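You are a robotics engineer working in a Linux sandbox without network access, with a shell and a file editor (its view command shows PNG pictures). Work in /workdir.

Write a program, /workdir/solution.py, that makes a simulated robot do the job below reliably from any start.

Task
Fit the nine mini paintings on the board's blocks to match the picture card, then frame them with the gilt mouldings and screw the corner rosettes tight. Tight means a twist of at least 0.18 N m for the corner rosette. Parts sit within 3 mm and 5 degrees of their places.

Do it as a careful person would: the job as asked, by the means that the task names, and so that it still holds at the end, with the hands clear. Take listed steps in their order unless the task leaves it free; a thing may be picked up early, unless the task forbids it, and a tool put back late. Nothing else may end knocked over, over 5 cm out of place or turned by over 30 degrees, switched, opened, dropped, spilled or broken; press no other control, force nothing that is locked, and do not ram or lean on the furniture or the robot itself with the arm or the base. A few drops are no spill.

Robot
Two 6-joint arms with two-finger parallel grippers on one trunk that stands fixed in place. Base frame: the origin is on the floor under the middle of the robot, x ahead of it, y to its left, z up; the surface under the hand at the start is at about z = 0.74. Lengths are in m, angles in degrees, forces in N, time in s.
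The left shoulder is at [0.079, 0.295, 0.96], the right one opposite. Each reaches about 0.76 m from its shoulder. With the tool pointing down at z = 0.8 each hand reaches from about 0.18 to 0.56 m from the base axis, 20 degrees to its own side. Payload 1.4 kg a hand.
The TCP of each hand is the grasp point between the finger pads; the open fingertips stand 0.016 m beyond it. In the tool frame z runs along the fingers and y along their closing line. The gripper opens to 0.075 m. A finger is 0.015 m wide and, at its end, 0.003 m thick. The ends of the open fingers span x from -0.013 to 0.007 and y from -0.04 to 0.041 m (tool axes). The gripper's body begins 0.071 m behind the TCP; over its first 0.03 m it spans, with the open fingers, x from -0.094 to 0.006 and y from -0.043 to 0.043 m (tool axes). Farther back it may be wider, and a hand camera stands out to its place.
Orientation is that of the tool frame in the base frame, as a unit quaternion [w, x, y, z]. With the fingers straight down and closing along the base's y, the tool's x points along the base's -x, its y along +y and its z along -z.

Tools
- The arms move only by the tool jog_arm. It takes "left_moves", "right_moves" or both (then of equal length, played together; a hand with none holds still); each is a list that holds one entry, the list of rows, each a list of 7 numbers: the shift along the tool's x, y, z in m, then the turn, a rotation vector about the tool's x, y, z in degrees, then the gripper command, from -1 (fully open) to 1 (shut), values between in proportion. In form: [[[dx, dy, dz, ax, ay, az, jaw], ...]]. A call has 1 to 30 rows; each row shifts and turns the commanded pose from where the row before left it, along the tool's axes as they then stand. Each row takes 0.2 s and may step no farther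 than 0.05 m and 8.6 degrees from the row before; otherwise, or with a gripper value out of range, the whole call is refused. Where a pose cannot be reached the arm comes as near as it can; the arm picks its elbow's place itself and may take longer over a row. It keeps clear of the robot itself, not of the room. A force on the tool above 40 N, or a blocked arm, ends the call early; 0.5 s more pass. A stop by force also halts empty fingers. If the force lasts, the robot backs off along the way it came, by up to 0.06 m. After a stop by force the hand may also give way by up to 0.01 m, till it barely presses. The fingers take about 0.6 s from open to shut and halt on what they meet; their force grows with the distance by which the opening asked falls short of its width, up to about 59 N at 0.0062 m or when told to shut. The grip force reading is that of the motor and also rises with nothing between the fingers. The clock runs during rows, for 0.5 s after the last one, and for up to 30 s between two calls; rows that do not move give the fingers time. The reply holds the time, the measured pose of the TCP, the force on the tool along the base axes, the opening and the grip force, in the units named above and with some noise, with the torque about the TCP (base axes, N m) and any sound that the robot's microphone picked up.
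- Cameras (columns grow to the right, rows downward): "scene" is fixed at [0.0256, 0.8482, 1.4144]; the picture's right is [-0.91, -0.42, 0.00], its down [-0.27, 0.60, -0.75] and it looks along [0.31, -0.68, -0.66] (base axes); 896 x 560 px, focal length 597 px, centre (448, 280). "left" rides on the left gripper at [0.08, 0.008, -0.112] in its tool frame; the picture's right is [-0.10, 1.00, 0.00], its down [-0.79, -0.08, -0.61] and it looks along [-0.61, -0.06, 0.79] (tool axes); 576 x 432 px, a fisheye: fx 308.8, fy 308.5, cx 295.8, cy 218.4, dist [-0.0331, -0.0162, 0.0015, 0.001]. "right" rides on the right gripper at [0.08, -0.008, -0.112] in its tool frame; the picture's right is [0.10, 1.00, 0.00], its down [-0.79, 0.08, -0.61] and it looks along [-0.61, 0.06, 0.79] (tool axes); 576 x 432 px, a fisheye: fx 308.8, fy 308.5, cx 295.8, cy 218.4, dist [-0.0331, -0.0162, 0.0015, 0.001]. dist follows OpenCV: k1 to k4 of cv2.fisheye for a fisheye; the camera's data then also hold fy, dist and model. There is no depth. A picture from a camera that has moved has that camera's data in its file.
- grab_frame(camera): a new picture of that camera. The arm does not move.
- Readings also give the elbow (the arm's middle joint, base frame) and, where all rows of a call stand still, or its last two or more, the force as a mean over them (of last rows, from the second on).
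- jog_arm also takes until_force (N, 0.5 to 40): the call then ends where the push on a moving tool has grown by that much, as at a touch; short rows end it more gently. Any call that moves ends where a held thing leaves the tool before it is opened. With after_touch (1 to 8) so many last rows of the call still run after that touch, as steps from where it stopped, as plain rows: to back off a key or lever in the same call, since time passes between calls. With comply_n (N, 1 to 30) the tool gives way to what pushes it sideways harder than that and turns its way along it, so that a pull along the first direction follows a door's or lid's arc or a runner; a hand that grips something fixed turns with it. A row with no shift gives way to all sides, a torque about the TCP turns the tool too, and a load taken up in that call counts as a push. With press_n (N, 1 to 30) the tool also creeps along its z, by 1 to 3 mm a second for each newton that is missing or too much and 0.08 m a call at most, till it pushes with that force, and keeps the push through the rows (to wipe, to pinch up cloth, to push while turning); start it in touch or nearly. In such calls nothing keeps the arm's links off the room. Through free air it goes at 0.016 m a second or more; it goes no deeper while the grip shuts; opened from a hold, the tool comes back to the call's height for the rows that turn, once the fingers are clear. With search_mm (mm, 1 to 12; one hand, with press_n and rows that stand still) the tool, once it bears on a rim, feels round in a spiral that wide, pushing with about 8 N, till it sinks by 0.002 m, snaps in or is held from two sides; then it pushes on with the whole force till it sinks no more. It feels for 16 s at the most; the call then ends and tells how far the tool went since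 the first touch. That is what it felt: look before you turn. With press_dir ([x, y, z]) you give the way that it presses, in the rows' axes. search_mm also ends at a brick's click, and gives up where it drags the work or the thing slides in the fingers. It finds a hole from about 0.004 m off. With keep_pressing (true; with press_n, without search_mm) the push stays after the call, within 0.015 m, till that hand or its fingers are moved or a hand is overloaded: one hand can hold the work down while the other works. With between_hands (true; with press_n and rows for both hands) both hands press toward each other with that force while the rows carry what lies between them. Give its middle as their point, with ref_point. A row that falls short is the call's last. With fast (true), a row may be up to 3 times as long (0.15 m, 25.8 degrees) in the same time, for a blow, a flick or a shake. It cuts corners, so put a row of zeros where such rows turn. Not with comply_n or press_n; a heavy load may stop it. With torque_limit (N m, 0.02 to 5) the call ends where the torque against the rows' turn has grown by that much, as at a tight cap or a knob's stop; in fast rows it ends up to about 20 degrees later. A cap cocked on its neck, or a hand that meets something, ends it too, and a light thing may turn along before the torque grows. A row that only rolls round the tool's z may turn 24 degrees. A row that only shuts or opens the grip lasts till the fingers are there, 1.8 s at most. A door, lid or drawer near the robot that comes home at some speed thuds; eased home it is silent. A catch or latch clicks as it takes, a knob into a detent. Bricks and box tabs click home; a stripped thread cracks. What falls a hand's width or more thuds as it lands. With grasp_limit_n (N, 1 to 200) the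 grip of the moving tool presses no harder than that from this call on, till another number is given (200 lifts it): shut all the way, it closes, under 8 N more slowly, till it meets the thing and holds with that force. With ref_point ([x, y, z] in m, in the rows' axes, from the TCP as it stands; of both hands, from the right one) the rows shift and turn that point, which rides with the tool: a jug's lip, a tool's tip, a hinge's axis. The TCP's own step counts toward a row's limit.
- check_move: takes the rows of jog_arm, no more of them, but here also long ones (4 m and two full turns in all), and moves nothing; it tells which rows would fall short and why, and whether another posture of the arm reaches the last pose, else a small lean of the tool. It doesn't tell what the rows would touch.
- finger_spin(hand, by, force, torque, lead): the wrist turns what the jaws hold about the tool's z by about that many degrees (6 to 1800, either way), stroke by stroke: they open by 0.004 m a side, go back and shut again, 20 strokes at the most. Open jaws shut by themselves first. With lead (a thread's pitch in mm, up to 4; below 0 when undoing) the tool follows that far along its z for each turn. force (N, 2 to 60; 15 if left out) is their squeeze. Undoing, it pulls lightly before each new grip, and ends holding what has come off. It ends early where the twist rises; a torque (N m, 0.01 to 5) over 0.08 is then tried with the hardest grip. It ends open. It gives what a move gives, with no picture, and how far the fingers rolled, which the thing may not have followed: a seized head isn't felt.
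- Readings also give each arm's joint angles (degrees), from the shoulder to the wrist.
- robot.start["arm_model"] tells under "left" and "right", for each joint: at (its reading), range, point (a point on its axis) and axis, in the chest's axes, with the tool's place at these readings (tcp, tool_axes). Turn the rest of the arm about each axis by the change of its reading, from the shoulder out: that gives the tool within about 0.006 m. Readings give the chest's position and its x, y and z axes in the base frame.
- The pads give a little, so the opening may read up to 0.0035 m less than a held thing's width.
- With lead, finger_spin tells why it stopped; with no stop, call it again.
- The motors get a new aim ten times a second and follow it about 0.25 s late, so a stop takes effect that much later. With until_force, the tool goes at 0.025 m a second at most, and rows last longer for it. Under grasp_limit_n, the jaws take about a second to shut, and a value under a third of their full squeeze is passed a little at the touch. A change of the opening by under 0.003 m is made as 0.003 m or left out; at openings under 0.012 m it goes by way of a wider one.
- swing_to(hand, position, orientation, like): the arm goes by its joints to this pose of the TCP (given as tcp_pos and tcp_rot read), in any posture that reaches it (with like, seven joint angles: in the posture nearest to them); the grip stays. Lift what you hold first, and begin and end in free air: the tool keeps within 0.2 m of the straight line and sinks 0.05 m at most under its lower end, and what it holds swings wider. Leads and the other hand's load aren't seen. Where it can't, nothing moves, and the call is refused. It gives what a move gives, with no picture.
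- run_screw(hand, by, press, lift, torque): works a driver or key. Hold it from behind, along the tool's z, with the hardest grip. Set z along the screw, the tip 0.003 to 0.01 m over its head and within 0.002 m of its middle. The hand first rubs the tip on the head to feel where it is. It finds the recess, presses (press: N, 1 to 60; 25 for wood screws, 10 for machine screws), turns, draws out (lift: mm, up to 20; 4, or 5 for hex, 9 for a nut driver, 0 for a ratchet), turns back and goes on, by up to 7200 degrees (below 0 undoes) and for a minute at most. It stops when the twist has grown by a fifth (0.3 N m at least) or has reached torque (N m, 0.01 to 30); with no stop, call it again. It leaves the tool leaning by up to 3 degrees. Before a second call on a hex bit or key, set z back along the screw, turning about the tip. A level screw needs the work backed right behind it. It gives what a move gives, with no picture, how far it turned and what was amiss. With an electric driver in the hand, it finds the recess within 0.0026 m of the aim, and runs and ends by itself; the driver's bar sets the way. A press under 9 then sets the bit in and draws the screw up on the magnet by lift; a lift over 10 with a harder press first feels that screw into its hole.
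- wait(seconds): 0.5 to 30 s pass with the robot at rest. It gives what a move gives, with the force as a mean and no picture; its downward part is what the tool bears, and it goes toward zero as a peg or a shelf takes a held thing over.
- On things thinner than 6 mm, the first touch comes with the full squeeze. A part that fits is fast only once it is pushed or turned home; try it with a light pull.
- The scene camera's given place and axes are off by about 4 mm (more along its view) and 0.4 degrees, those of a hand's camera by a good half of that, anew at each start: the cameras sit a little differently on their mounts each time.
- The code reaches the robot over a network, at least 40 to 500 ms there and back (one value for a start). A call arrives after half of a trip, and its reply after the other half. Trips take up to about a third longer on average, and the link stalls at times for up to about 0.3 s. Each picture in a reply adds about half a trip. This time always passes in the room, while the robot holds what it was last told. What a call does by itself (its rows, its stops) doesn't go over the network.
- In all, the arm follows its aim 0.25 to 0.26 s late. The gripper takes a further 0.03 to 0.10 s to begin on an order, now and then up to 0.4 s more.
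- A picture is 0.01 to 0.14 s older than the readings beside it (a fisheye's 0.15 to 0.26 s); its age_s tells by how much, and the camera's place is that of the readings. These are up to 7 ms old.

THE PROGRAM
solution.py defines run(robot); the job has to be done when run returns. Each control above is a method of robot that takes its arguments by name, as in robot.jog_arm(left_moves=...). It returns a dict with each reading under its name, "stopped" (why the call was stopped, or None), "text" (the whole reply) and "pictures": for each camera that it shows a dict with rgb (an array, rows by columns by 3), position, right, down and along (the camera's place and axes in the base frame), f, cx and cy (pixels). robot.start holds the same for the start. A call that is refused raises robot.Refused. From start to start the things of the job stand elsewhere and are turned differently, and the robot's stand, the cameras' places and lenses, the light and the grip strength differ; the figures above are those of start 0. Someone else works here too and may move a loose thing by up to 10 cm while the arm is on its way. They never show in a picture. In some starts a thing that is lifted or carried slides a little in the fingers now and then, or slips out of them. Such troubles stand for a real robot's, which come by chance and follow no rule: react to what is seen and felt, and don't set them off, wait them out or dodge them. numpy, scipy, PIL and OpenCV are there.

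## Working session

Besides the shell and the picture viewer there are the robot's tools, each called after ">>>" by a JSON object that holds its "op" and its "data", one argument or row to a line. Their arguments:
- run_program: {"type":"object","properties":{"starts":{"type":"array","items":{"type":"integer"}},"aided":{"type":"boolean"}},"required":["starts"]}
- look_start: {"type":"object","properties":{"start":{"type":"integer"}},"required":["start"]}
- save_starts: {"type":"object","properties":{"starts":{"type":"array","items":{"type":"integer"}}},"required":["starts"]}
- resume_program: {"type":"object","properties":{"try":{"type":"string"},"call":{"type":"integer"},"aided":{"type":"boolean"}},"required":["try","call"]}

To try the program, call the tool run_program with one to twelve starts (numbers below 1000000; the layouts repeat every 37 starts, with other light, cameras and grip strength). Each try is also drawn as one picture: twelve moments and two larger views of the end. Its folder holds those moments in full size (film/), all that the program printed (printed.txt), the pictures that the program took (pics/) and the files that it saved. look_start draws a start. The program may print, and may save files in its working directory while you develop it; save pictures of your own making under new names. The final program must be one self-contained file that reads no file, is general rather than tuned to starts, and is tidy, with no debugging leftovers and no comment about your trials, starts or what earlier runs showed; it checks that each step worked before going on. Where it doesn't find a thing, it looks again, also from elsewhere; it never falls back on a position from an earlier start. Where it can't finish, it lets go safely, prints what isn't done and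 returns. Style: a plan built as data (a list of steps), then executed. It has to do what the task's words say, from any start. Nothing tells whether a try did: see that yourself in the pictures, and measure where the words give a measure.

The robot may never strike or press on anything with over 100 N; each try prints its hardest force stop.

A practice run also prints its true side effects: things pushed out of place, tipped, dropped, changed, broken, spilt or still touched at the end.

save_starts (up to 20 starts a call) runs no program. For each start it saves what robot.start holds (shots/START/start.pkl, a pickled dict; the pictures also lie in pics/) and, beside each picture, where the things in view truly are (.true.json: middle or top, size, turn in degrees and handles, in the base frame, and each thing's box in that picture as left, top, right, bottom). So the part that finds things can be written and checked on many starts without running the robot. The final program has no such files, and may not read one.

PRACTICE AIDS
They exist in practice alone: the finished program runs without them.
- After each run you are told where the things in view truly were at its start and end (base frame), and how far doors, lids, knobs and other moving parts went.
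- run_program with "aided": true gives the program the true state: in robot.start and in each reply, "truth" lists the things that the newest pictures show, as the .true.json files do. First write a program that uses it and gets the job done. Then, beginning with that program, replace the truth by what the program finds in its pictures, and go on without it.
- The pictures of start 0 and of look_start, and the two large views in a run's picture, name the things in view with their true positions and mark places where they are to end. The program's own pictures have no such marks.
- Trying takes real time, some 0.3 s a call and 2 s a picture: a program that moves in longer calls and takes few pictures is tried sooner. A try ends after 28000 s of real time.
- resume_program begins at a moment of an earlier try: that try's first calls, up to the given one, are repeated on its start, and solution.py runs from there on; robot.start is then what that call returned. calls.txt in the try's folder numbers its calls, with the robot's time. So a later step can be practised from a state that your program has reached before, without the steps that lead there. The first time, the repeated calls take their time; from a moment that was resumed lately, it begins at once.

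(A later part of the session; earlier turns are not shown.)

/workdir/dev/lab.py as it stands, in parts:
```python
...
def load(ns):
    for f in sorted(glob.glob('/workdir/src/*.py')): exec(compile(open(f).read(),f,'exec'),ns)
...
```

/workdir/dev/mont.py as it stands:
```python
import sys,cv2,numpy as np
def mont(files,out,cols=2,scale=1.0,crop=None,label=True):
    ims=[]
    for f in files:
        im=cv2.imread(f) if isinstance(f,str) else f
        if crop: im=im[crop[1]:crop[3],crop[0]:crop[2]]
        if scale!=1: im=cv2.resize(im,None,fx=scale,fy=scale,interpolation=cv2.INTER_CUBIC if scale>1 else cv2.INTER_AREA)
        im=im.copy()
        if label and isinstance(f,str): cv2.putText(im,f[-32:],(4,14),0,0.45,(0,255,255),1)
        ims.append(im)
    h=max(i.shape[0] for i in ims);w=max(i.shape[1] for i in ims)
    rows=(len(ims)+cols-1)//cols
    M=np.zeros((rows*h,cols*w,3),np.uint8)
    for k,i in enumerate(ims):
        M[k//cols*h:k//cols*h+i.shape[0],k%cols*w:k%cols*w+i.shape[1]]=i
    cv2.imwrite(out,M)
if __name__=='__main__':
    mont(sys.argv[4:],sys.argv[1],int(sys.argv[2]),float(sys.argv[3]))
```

View /workdir/runs/058_start37006/film.png

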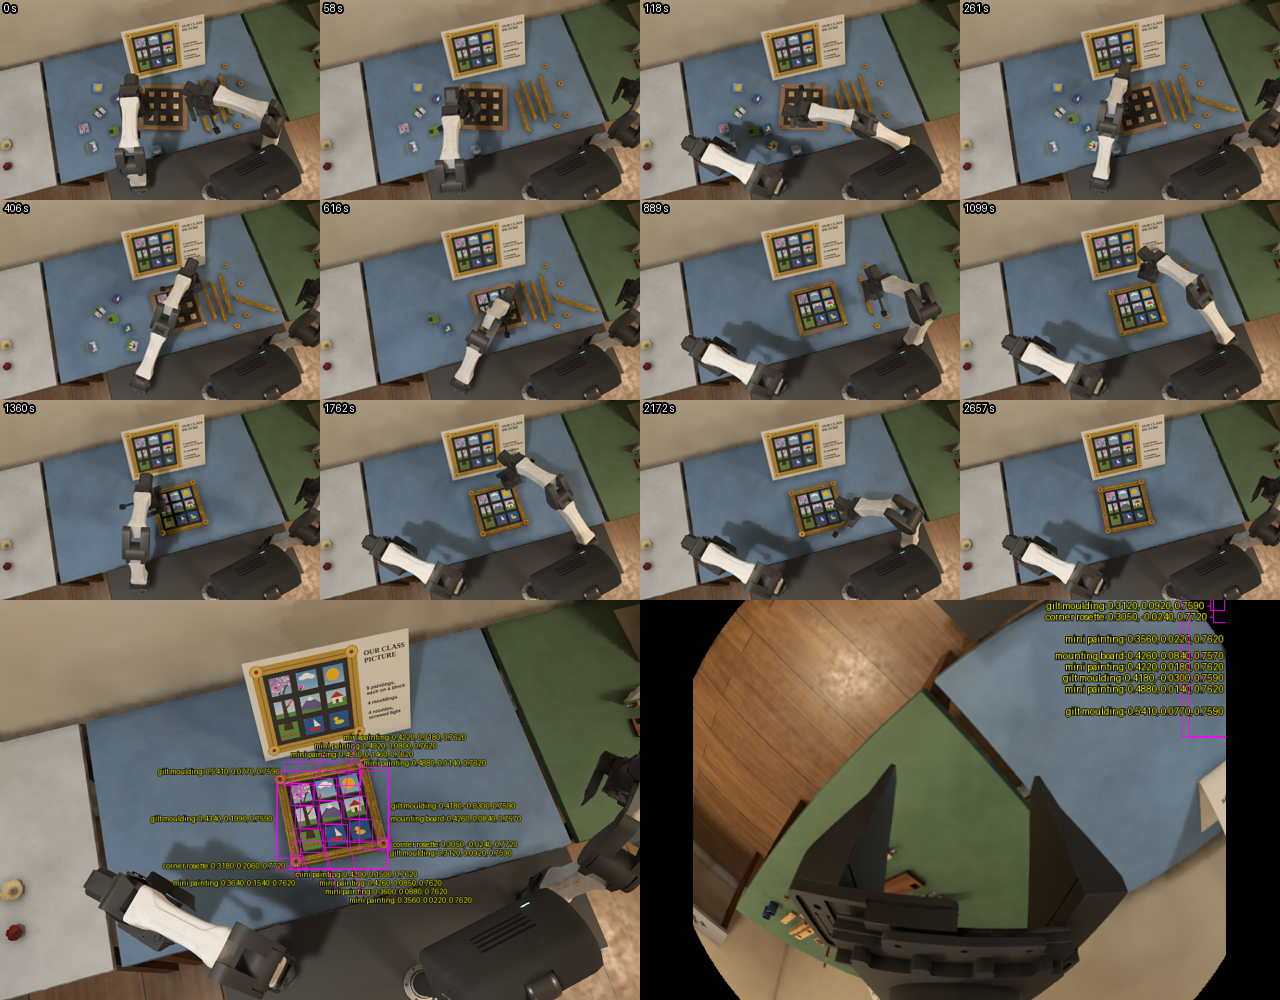

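```bash
cd /workdir; python - <<'E'
import json,glob
for s in range(37):
    fs=glob.glob(f'shots/{s}/**/*scene*.true.json',recursive=True)
    if not fs: print(s,'none');continue
    d=json.load(open(fs[0]))
    L=d if isinstance(d,list) else d.get('things',d)
    for t in L:
        if 'board' in t.get('name',t.get('what','')): print(s,{k:v for k,v in t.items() if k not in('box',)})
E
```

```text
0 {'name': 'mounting board', 'centre': [0.38, 0.09, 0.757], 'size': [0.254, 0.254, 0.034], 'yaw': -90.0, 'tilt': 0, 'foot_top_z': [0.74, 0.773]}
1 {'name': 'mounting board', 'centre': [0.345, 0.066, 0.757], 'size': [0.254, 0.254, 0.034], 'yaw': -89.0, 'tilt': 0, 'foot_top_z': [0.74, 0.773]}
2 {'name': 'mounting board', 'centre': [0.373, 0.0, 0.757], 'size': [0.254, 0.254, 0.034], 'yaw': -92.0, 'tilt': 0, 'foot_top_z': [0.74, 0.773]}
3 {'name': 'mounting board', 'centre': [0.363, 0.001, 0.757], 'size': [0.254, 0.254, 0.034], 'yaw': -95.0, 'tilt': 0, 'foot_top_z': [0.74, 0.773]}
4 {'name': 'mounting board', 'centre': [0.457, 0.135, 0.757], 'size': [0.254, 0.254, 0.034], 'yaw': -88.0, 'tilt': 0, 'foot_top_z': [0.74, 0.773]}
5 {'name': 'mounting board', 'centre': [0.49, 0.1, 0.757], 'size': [0.254, 0.254, 0.034], 'yaw': -173.0, 'tilt': 0, 'foot_top_z': [0.74, 0.773]}
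6 {'name': 'mounting board', 'centre': [0.428, 0.094, 0.757], 'size': [0.254, 0.254, 0.034], 'yaw': -17.0, 'tilt': 0, 'foot_top_z': [0.74, 0.773]}
7 {'name': 'mounting board', 'centre': [0.41, 0.136, 0.757], 'size': [0.254, 0.254, 0.034], 'yaw': -95.0, 'tilt': 0, 'foot_top_z': [0.74, 0.773]}
8 {'name': 'mounting board', 'centre': [0.457, 0.12, 0.757], 'size': [0.254, 0.254, 0.034], 'yaw': -5.0, 'tilt': 0, 'foot_top_z': [0.74, 0.773]}
9 {'name': 'mounting board', 'centre': [0.449, -0.011, 0.757], 'size': [0.254, 0.254, 0.034], 'yaw': -91.0, 'tilt': 0, 'foot_top_z': [0.74, 0.773]}
10 {'name': 'mounting board', 'centre': [0.489, -0.045, 0.757], 'size': [0.254, 0.254, 0.034], 'yaw': 79.0, 'tilt': 0, 'foot_top_z': [0.74, 0.773]}
11 {'name': 'mounting board', 'centre': [0.38, -0.01, 0.757], 'size': [0.254, 0.254, 0.034], 'yaw': -90.0, 'tilt': 0, 'foot_top_z': [0.74, 0.773]}
12 {'name': 'mounting board', 'centre': [0.451, -0.028, 0.757], 'size': [0.254, 0.254, 0.034], 'yaw': -92.0, 'tilt': 0, 'foot_top_z': [0.74, 0.773]}
13 {'name': 'mounting board', 'centre': [0.43, -0.01, 0.757], 'size': [0.254, 0.254, 0.034], 'yaw': -90.0, 'tilt': 0, 'foot_top_z': [0.74, 0.773]}
14 {'name': 'mounting board', 'centre': [0.378, 0.071, 0.757], 'size': [0.254, 0.254, 0.034], 'yaw': -99.0, 'tilt': 0, 'foot_top_z': [0.74, 0.773]}
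15 {'name': 'mounting board', 'centre': [0.408, 0.079, 0.757], 'size': [0.254, 0.254, 0.034], 'yaw': 4.0, 'tilt': 0, 'foot_top_z': [0.74, 0.773]}
16 {'name': 'mounting board', 'centre': [0.402, 0.03, 0.757], 'size': [0.254, 0.254, 0.034], 'yaw': -94.0, 'tilt': 0, 'foot_top_z': [0.74, 0.773]}
17 {'name': 'mounting board', 'centre': [0.404, 0.089, 0.757], 'size': [0.254, 0.254, 0.034], 'yaw': -82.0, 'tilt': 0, 'foot_top_z': [0.74, 0.773]}
18 {'name': 'mounting board', 'centre': [0.465, -0.005, 0.757], 'size': [0.254, 0.254, 0.034], 'yaw': -101.0, 'tilt': 0, 'foot_top_z': [0.74, 0.773]}
19 {'name': 'mounting board', 'centre': [0.359, -0.011, 0.757], 'size': [0.254, 0.254, 0.034], 'yaw': -95.0, 'tilt': 0, 'foot_top_z': [0.74, 0.773]}
20 {'name': 'mounting board', 'centre': [0.295, 0.096, 0.757], 'size': [0.254, 0.254, 0.034], 'yaw': 82.0, 'tilt': 0, 'foot_top_z': [0.74, 0.773]}
21 {'name': 'mounting board', 'centre': [0.402, 0.082, 0.757], 'size': [0.254, 0.254, 0.034], 'yaw': -82.0, 'tilt': 0, 'foot_top_z': [0.74, 0.773]}
22 {'name': 'mounting board', 'centre': [0.43, 0.09, 0.757], 'size': [0.254, 0.254, 0.034], 'yaw': -90.0, 'tilt': 0, 'foot_top_z': [0.74, 0.773]}
23 {'name': 'mounting board', 'centre': [0.478, -0.021, 0.757], 'size': [0.254, 0.254, 0.034], 'yaw': -23.0, 'tilt': 0, 'foot_top_z': [0.74, 0.773]}
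24 {'name': 'mounting board', 'centre': [0.366, -0.022, 0.757], 'size': [0.254, 0.254, 0.034], 'yaw': -87.0, 'tilt': 0, 'foot_top_z': [0.74, 0.773]}
25 {'name': 'mounting board', 'centre': [0.375, 0.136, 0.757], 'size': [0.254, 0.254, 0.034], 'yaw': 89.0, 'tilt': 0, 'foot_top_z': [0.74, 0.773]}
26 {'name': 'mounting board', 'centre': [0.34, 0.016, 0.757], 'size': [0.254, 0.254, 0.034], 'yaw': -87.0, 'tilt': 0, 'foot_top_z': [0.74, 0.773]}
27 {'name': 'mounting board', 'centre': [0.563, 0.078, 0.757], 'size': [0.254, 0.254, 0.034], 'yaw': -96.0, 'tilt': 0, 'foot_top_z': [0.74, 0.773]}
28 {'name': 'mounting board', 'centre': [0.459, 0.021, 0.757], 'size': [0.254, 0.254, 0.034], 'yaw': -93.0, 'tilt': 0, 'foot_top_z': [0.74, 0.773]}
29 {'name': 'mounting board', 'centre': [0.465, 0.132, 0.757], 'size': [0.254, 0.254, 0.034], 'yaw': -92.0, 'tilt': 0, 'foot_top_z': [0.74, 0.773]}
30 {'name': 'mounting board', 'centre': [0.48, 0.14, 0.757], 'size': [0.254, 0.254, 0.034], 'yaw': -90.0, 'tilt': 0, 'foot_top_z': [0.74, 0.773]}
31 {'name': 'mounting board', 'centre': [0.52, 0.091, 0.757], 'size': [0.254, 0.254, 0.034], 'yaw': -88.0, 'tilt': 0, 'foot_top_z': [0.74, 0.773]}
32 {'name': 'mounting board', 'centre': [0.549, -0.022, 0.757], 'size': [0.254, 0.254, 0.034], 'yaw': -92.0, 'tilt': 0, 'foot_top_z': [0.74, 0.773]}
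33 {'name': 'mounting board', 'centre': [0.396, -0.036, 0.757], 'size': [0.254, 0.254, 0.034], 'yaw': 179.0, 'tilt': 0, 'foot_top_z': [0.74, 0.773]}
34 {'name': 'mounting board', 'centre': [0.35, -0.031, 0.757], 'size': [0.254, 0.254, 0.034], 'yaw': -90.0, 'tilt': 0, 'foot_top_z': [0.74, 0.773]}
35 {'name': 'mounting board', 'centre': [0.45, -0.064, 0.757], 'size': [0.254, 0.254, 0.034], 'yaw': -93.0, 'tilt': 0, 'foot_top_z': [0.74, 0.773]}
36 {'name': 'mounting board', 'centre': [0.435, 0.028, 0.757], 'size': [0.254, 0.254, 0.034], 'yaw': -93.0, 'tilt': 0, 'foot_top_z': [0.74, 0.773]}
```

```bash
cd /workdir; ls runs/058_start37006/pics | sort -n | head -60 | tr '\n' ' '; grep -n "quarter\|def upright\|def nearest_turn\|% 90\|pi / 2" solution.py | head -40
```

```text
000_left.json 000_left.png 000_right.json 000_right.png 000_scene.json 000_scene.png 005_left.json 005_left.png 007_left.json 007_left.png 010_left.json 010_left.png 012_left.json 012_left.png 015_left.json 015_left.png 017_left.json 017_left.png 020_left.json 020_left.png 022_left.json 022_left.png 025_left.json 025_left.png 028_left.json 028_left.png 030_left.json 030_left.png 033_left.json 033_left.png 035_left.json 035_left.png 038_left.json 038_left.png 040_left.json 040_left.png 043_left.json 043_left.png 049_right.json 049_right.png 051_right.json 051_right.png 054_right.json 054_right.png 056_right.json 056_right.png 059_right.json 059_right.png 061_right.json 061_right.png 064_right.json 064_right.png 066_right.json 066_right.png 069_right.json 069_right.png 073_right.json 073_right.png 078_right.json 078_right.png 21:QUARTER = np.pi / 2
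48:def upright(x, y, z, yaw):
474:MOULDING_PLACES = [turn(Z, quarters * QUARTER) @ shift(0, STUD_OUT, BOARD_TOP) for quarters in (3, 0, 2, 1)]
759:    """How like each artwork (rows) a painting's face is, turned by each number of quarters (columns)."""
767:    return np.array([[features(np.rot90(art, -quarters)) for quarters in range(4)] for art in arts]) @ features(face)
1174:        index, quarters = np.unravel_index(scores.argmax(), scores.shape)
1175:        found.pose = found.pose @ turn(Z, quarters * QUARTER)
```

>>> {"op": "look_start", "data": {
  "start": 37006
}}

```text
clock: 0.0
left_tcp_pos: [0.3184, 0.2358, 1.0001]
left_tcp_rot: [0.003, -0.001, 1.0, 0.002]
left_wrist_force: [0.7, 0.0, -0.3]
left_ft_torque: [0.01, 0.03, -0.01]
left_gripper_width: 0.0752
left_gripper_force: 0.1
left_joint angles: [12.2, 7.9, 0.0, 91.5, 80.3, 90.3, 12.3]
left_elbow: [0.1151, 0.2878, 1.221]
right_tcp_pos: [0.2692, -0.0495, 0.9603]
right_tcp_rot: [0.003, -0.001, 1.0, -0.001]
right_wrist_force: [0.3, 0.3, -0.1]
right_ft_torque: [-0.03, 0.02, 0.03]
right_gripper_width: 0.0752
right_gripper_force: 0.1
right_joint angles: [44.9, 18.4, 0.0, 87.5, 73.9, 90.4, 44.7]
right_elbow: [0.133, -0.2269, 1.2109]
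chest position: [-0.0001, 0.0002, 0.9599]
chest axes: [[1.0, 0.0, 0.0], [0.0, 1.0, 0.0], [0.0, 0.0, 1.0]]
pictures: runs/059_start37006/pics/000_scene.png, runs/059_start37006/pics/000_right.png, runs/059_start37006/pics/000_left.png
```

```bash
cd /workdir; python dev/mont.py tmp/bare.png 3 0.9 runs/058_start37006/pics/{025,028,030,033,035,038}_left.png runs/058_start37006/pics/{064,066,069}_right.png
```

```text
(no output)
```

View /workdir/tmp/bare.png

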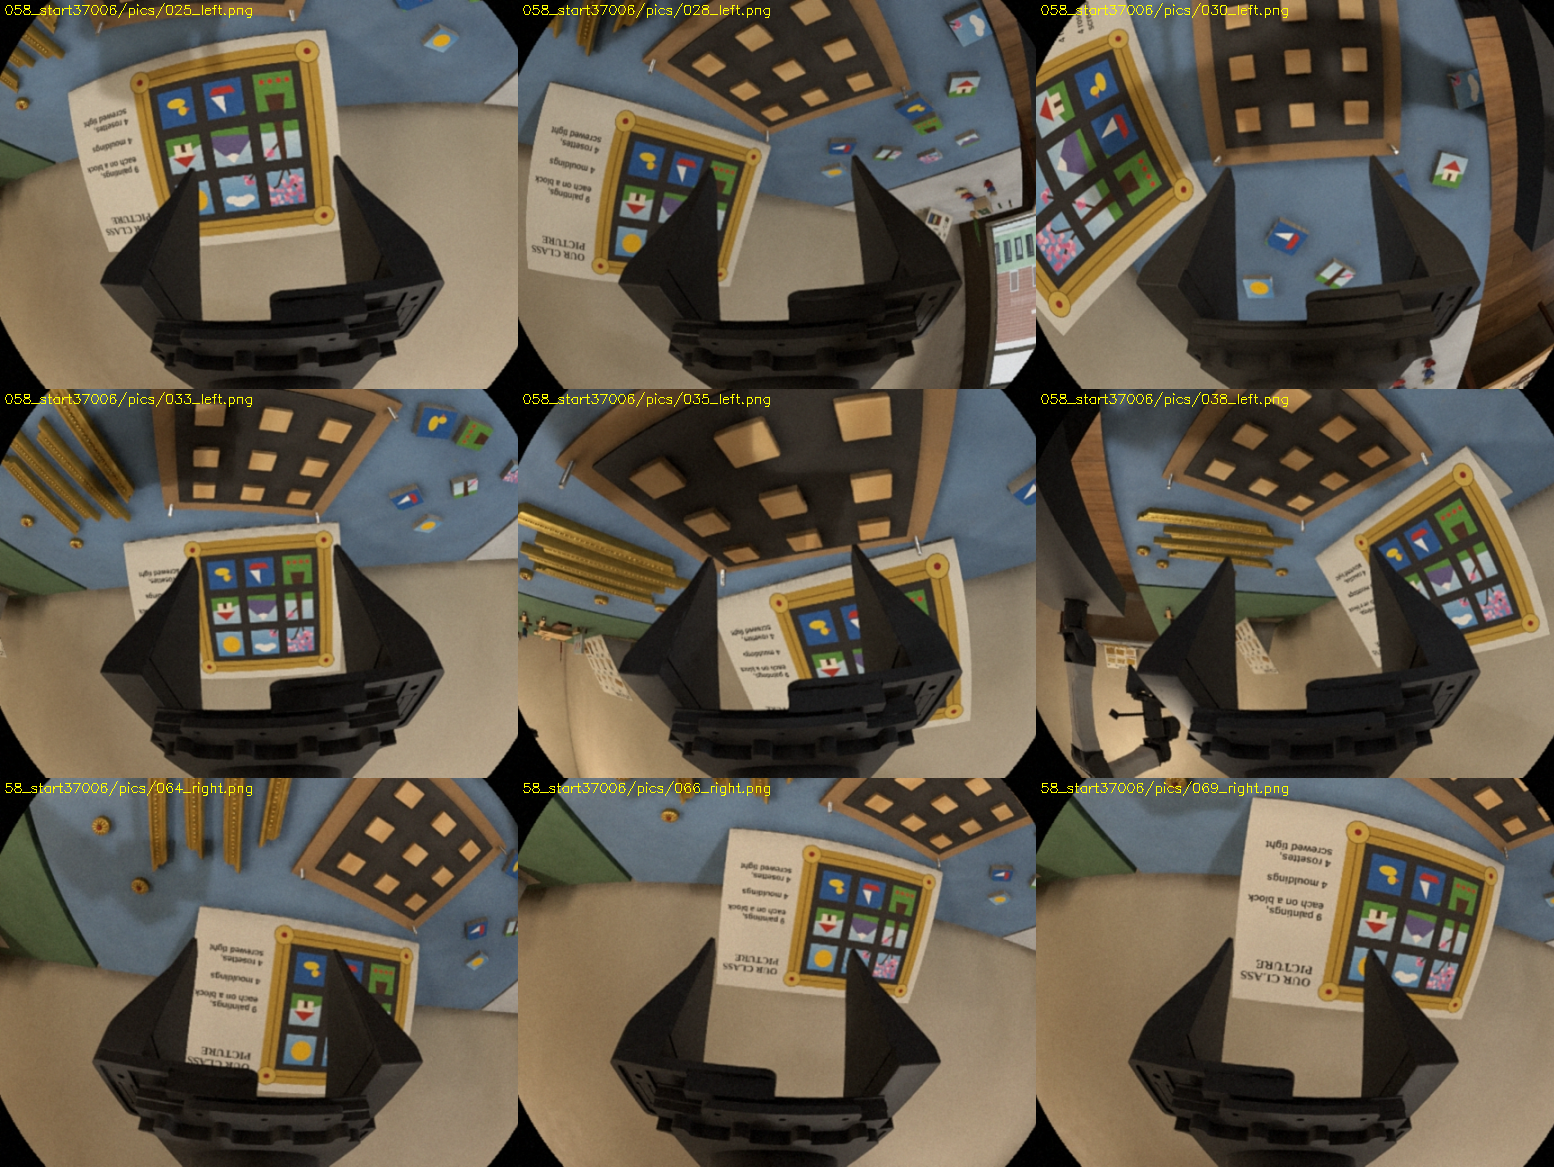

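View /workdir/runs/059_start37006/pics/000_scene.png

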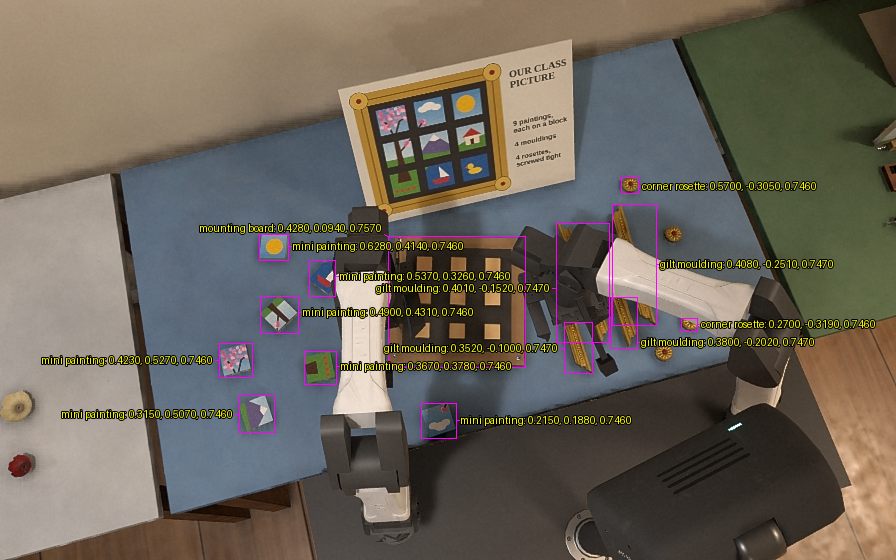

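View /workdir/tmp/last058a.png

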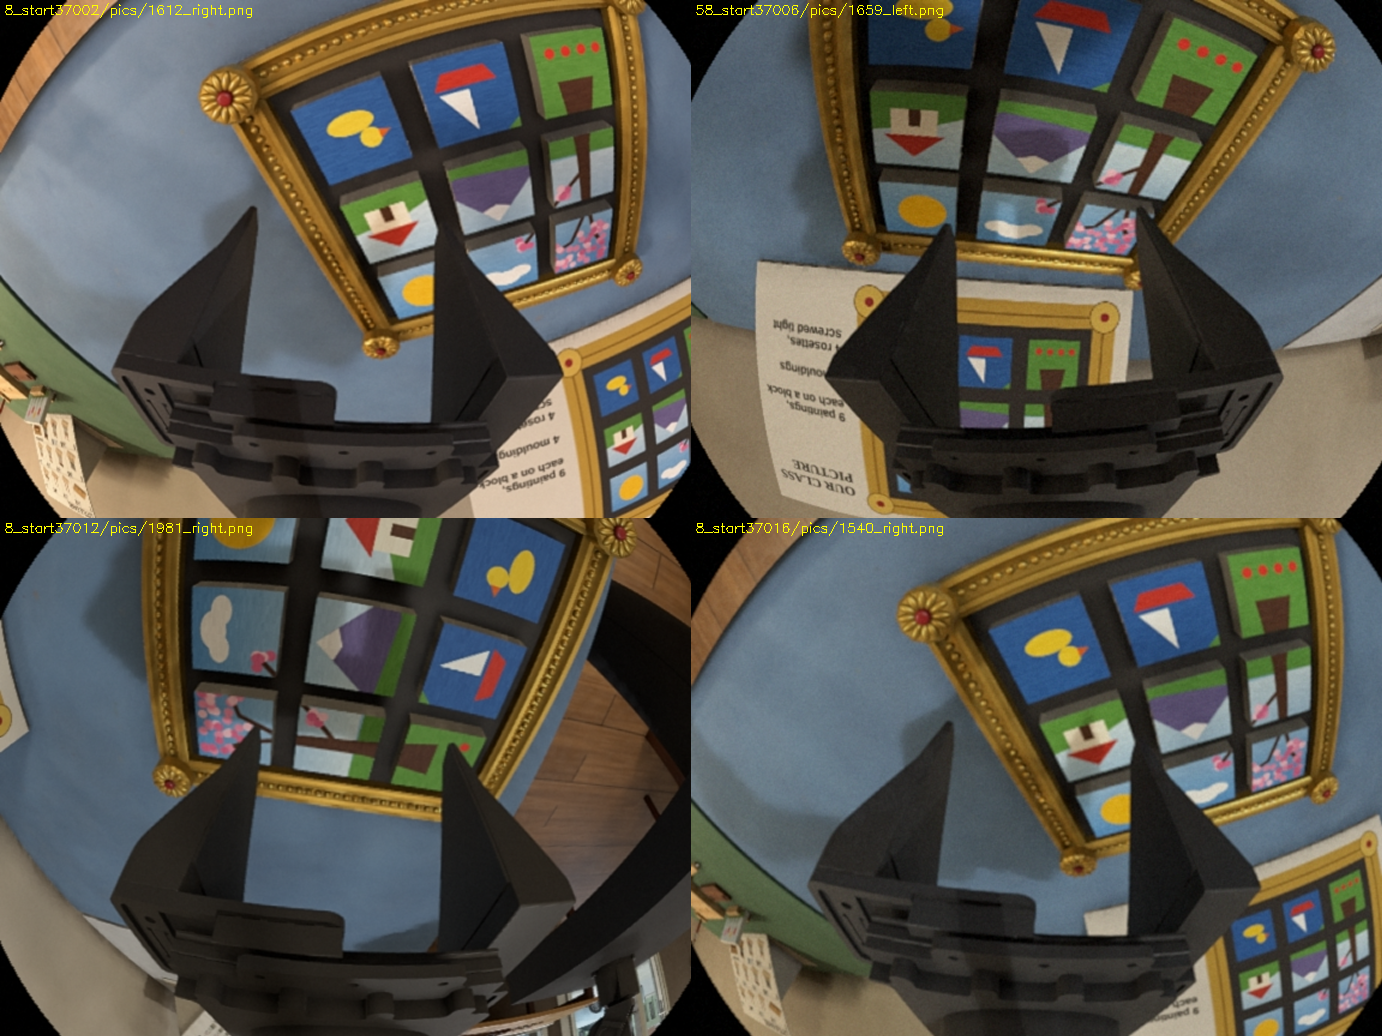

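View /workdir/tmp/last058b.png

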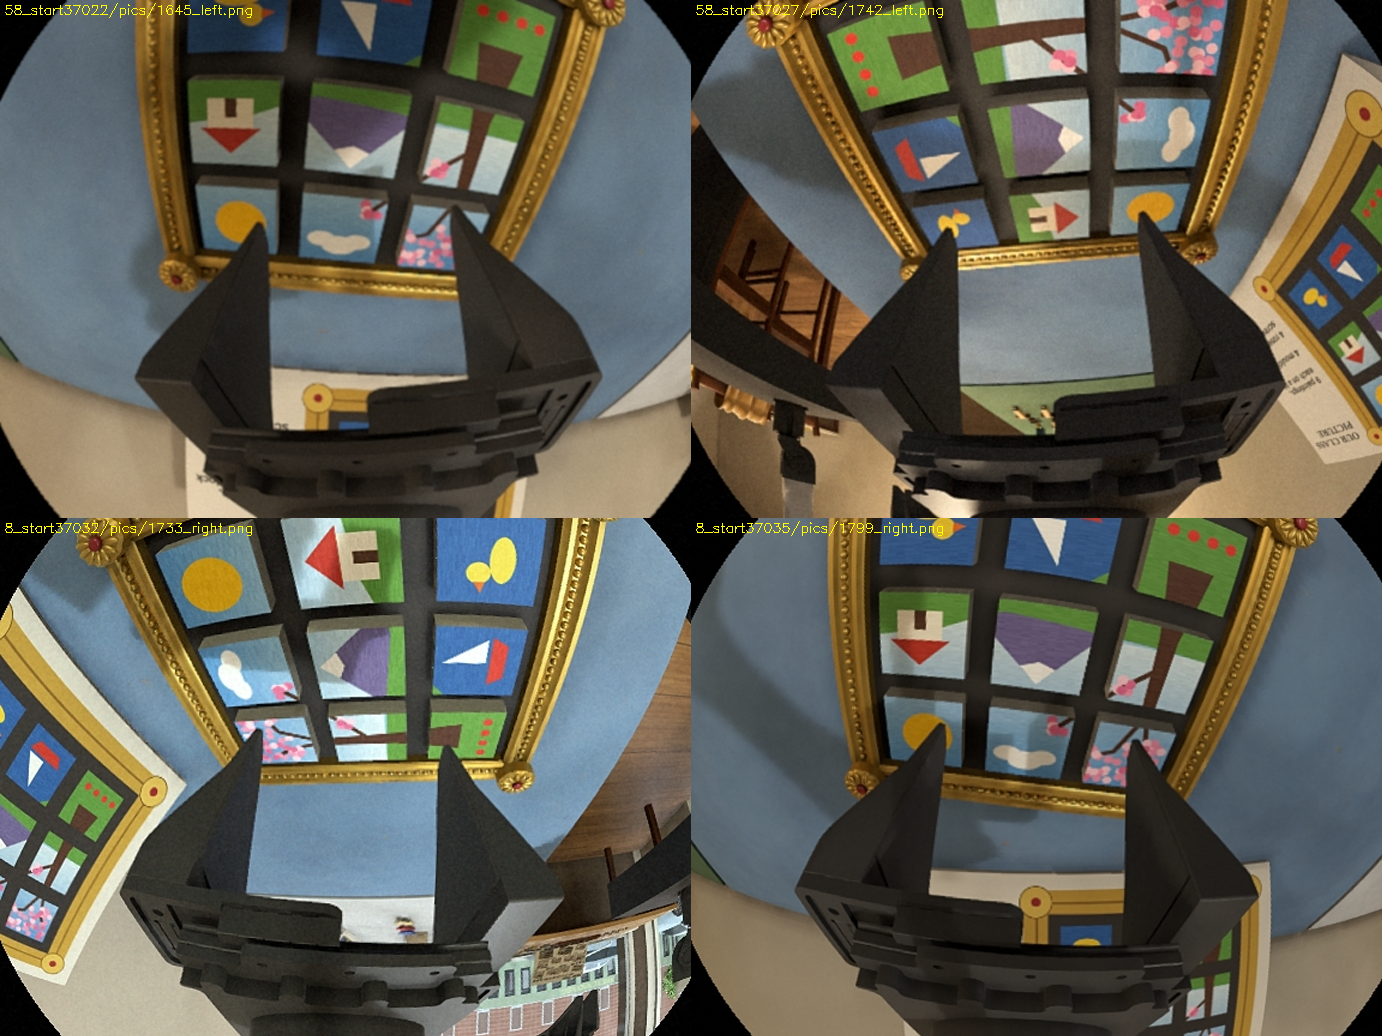

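```bash
cd /workdir
cat > tmp/meas058.py <<'E'
import numpy as np
D={
37002:([.4,.006,-91],[(.468,.07,-92),(.466,.003,-91),(.464,-.062,-91),(.402,.071,-91),(.4,.006,-92),(.399,-.061,-91),(.336,.073,-91),(.335,.007,-92),(.333,-.059,-91)],[(.404,.12,178),(.516,.003,88),(.398,-.109,-1),(.286,.009,-91)],[(.282,-.107),(.512,-.112)]),
37006:([.426,.084,-3],[(.496,.146,-93),(.492,.08,-93),(.488,.014,-93),(.43,.15,-93),(.426,.085,-93),(.422,.018,-93),(.364,.154,-93),(.36,.088,-93),(.356,.022,-93)],[(.418,-.03,-3),(.541,.077,87),(.434,.199,177),(.312,.092,-93)],[(.305,-.024),(.318,.206)]),
37012:([.438,-.016,-96],[(.511,.043,-96),(.504,-.023,-96),(.497,-.088,-96),(.445,.049,-96),(.438,-.016,-96),(.432,-.082,-96),(.379,.056,-96),(.373,-.009,-96),(.366,-.075,-96)],[(.552,-.027,84),(.426,-.131,-6),(.449,.098,174),(.324,-.005,-96)],[(.335,.11),(.564,.086)]),
37016:([.399,.029,-92],[(.467,.092,-92),(.464,.026,-92),(.463,-.039,-92),(.401,.094,-92),(.399,.029,-93),(.397,-.037,-92),(.335,.097,-92),(.333,.031,-92),(.331,-.035,-92)],[(.393,-.087,-2),(.403,.143,178),(.284,.033,-92),(.513,.024,88)],[(.288,.148),(.51,-.09)]),
37022:([.428,.081,-88],[(.491,.149,-87),(.494,.083,-88),(.496,.017,-88),(.425,.147,-88),(.428,.081,-88),(.43,.015,-88),(.359,.144,-88),(.362,.079,-87),(.364,.012,-88)],[(.425,.197,-178),(.313,.078,-88),(.432,-.033,2),(.543,.085,92)],[(.547,-.029),(.539,.2)]),
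37027:([.539,.07,-90],[(.604,.136,-90),(.604,.07,-90),(.605,.004,-90),(.538,.136,-90),(.539,.071,-90),(.539,.004,-90),(.472,.136,-90),(.472,.07,-90),(.473,.004,-90)],[(.538,-.044,0),(.424,.07,-90),(.539,.186,179),(.655,.07,90)],[(.653,.186),(.424,-.045)]),
37032:([.519,-.017,-94],[(.589,.044,-94),(.584,-.022,-93),(.58,-.088,-93),(.523,.049,-93),(.519,-.018,-94),(.514,-.083,-94),(.457,.052,-94),(.453,-.014,-94),(.448,-.079,-94)],[(.512,-.132,-4),(.404,-.011,-94),(.527,.098,177),(.633,-.025,87)],[(.626,-.139),(.64,.09)]),
37035:([.433,-.047,-94],[(.503,.015,-93),(.499,-.051,-94),(.495,-.117,-94),(.437,.019,-94),(.434,-.048,-94),(.429,-.113,-94),(.372,.023,-94),(.367,-.043,-94),(.363,-.109,-94)],[(.548,-.055,86),(.318,-.041,-94),(.44,.067,176),(.426,-.162,-4)],[(.311,-.155),(.555,.06)]),
}
S=.1145
for s,(b,P,M,R) in D.items():
    a=np.radians(b[2]);T=np.array([[np.cos(a),np.sin(a)],[-np.sin(a),np.cos(a)]])
    loc=lambda p:T@(np.array(p[:2])-b[:2])
    off=lambda L,pl:max(min(np.linalg.norm(loc(p)-q) for q in np.array(pl)) for p in L)*1e3
    ang=lambda L:max(abs((p[2]-b[2]+45)%90-45) for p in L)
    print(s,'paintings %.1f mm %d deg; mouldings %.1f mm %d deg; rosettes %.1f mm'%(off(P,[(i*.066,j*.066) for i in(-1,0,1) for j in(-1,0,1)]),ang(P),off(M,[(S,0),(-S,0),(0,S),(0,-S)]),ang(M),off(R,[(i*S,j*S) for i in(-1,1) for j in(-1,1)])))
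E
python tmp/meas058.py; grep -n "^def \|^class \|    def " solution.py | sed -n '150,260p'
```

```text
37002 paintings 1.8 mm 1 deg; mouldings 2.1 mm 1 deg; rosettes 1.6 mm
37006 paintings 1.0 mm 0 deg; mouldings 2.1 mm 0 deg; rosettes 1.7 mm
37012 paintings 1.0 mm 0 deg; mouldings 1.1 mm 0 deg; rosettes 1.1 mm
37016 paintings 1.2 mm 1 deg; mouldings 2.5 mm 0 deg; rosettes 0.8 mm
37022 paintings 1.0 mm 1 deg; mouldings 1.9 mm 0 deg; rosettes 0.8 mm
37027 paintings 1.0 mm 0 deg; mouldings 1.5 mm 1 deg; rosettes 1.6 mm
37032 paintings 1.6 mm 1 deg; mouldings 2.1 mm 1 deg; rosettes 1.4 mm
37035 paintings 1.4 mm 1 deg; mouldings 2.1 mm 0 deg; rosettes 1.8 mm
1266:    def refine(self, views, part, height, lean):
1268:        def worth(view):
1274:    def taken(self, pose, kind):
1291:class Hop:
1302:def raised(pose, height):
1306:def turns_of(kind, pose):
1311:class Room:
1314:    def __init__(self, scene, arms, without=None):
1319:    def meets(self, points, margin):
1324:    def hand_efforts(self, arm, hands, cloud, spare=2 * MM):
1337:    def efforts(self, kind, poses, fingers=True, spare=2 * MM):
1345:    def fitting(self, kind, board, place, stroke=STROKE):
1357:    def spots(self, part, near, random, keep_clear=0):
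1369:    def pushes(self, part):
1390:    def next_hop(self, part, goals, spots, noise):
1408:    def way(self, arm, goal):
1429:    def viewpoints(self, arm, target):
1436:    def view_efforts(self, view, hands, part):
1445:    def outlooks(self, arm, target, count):
1456:    def work_effort(self, board, kinds):
1461:    def working_pose(self):
1486:def mirrored(arm, x, y, z, heading, tilt):
1490:class Job:
1493:    def __init__(self, robot):
1499:    def room(self, without=None):
1502:    def choose(self, efforts, otherwise):
1510:    def other(self, arm):
1513:    def park(self, arm):
1517:    def travel(self, arm, goal):
1523:    def look(self, arm):
1530:    def look_from(self, arm, hand):
1534:    def look_at(self, part):
1548:    def nearest_arm(self, pose):
1551:    def get_to_know(self, arm):
1565:    def survey(self):
1582:    def read_card(self, views):
1597:    def find(self, part):
1620:    def see_board(self, view, within=np.inf):
1630:    def lower(self, arm, hand, within):
1638:    def descend(self, arm, hand, locate, short=0.0):
1653:    def grasp(self, arm, hand, width, locate, short=0.0):
1662:    def see_part(self, view, part):
1684:    def take(self, hop):
1690:        def locate(view):
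1707:    def see_load(self, view):
1722:    def let_go(self, arm, aside=np.eye(4)):
1731:    def lay_down(self, arm, spot):
1745:    def set_down(self, arm):
1753:    def put_down(self, arm):
1765:    def push(self, part, contact, length):
1771:        def locate(view):
1782:    def look_around(self, arm):
1789:    def tip_over(self, spots):
1799:    def flip(self, part):
1801:        def spots_in(room):
1825:    def hand_over(self, part):
1850:    def turn_over(self, part):
1853:    def fetch(self, parts, goals_in):
1881:    def withdraw(self, arm):
1889:    def recover(self, anywhere):
1907:    def put_aside(self, part, keep_clear=0):
1912:    def clear_away(self, part):
1921:    def board_is_at(self, pose, within, within_angle):
1925:    def board_suits(self):
1930:    def board_is_back(self):
1933:    def return_board(self):
1939:    def pull_board(self):
1948:    def slide_board(self, goal, within):
1958:        def locate(view):
1976:    def bring(self, parts, place):
1986:    def see_work(self, arm):
1995:    def hand_for(self, arm, pose):
1999:    def align(self, arm, pose, within):
2008:    def steer(self, arm, pose, arrived, tries, firm=(1, 1, 0)):
2022:    def leave_fitted(self, arm, place, aside=np.eye(4)):
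2031:    def fit_painting(self, place):
2039:    def lay_moulding(self, place):
2041:        def gap(seen):
2056:    def touch(self, arm, pose):
2065:    def is_fast(self, arm):
2074:    def start_rosette(self, place):
2090:    def resists(self, arm):
2101:    def stroke(self, arm, hands, gently):
2118:    def tighten(self, place):
2146:    def nudge(self, part, along, play, run_up=0.03):
2158:    def is_home(self, part):
2179:    def check(self, part):
2202:class Step:
2213:def make_plan(job):
2216:    def each(stage, name, places, action, is_done, vital=True):
2220:    def every(stage, name, parts, action, vital=True):
2223:    def check(place):
2226:    def has(quality):
2243:def next_step(plan):
2252:def attempt(job, name, action):
2262:def execute(job, plan):
2275:def run(robot):
```

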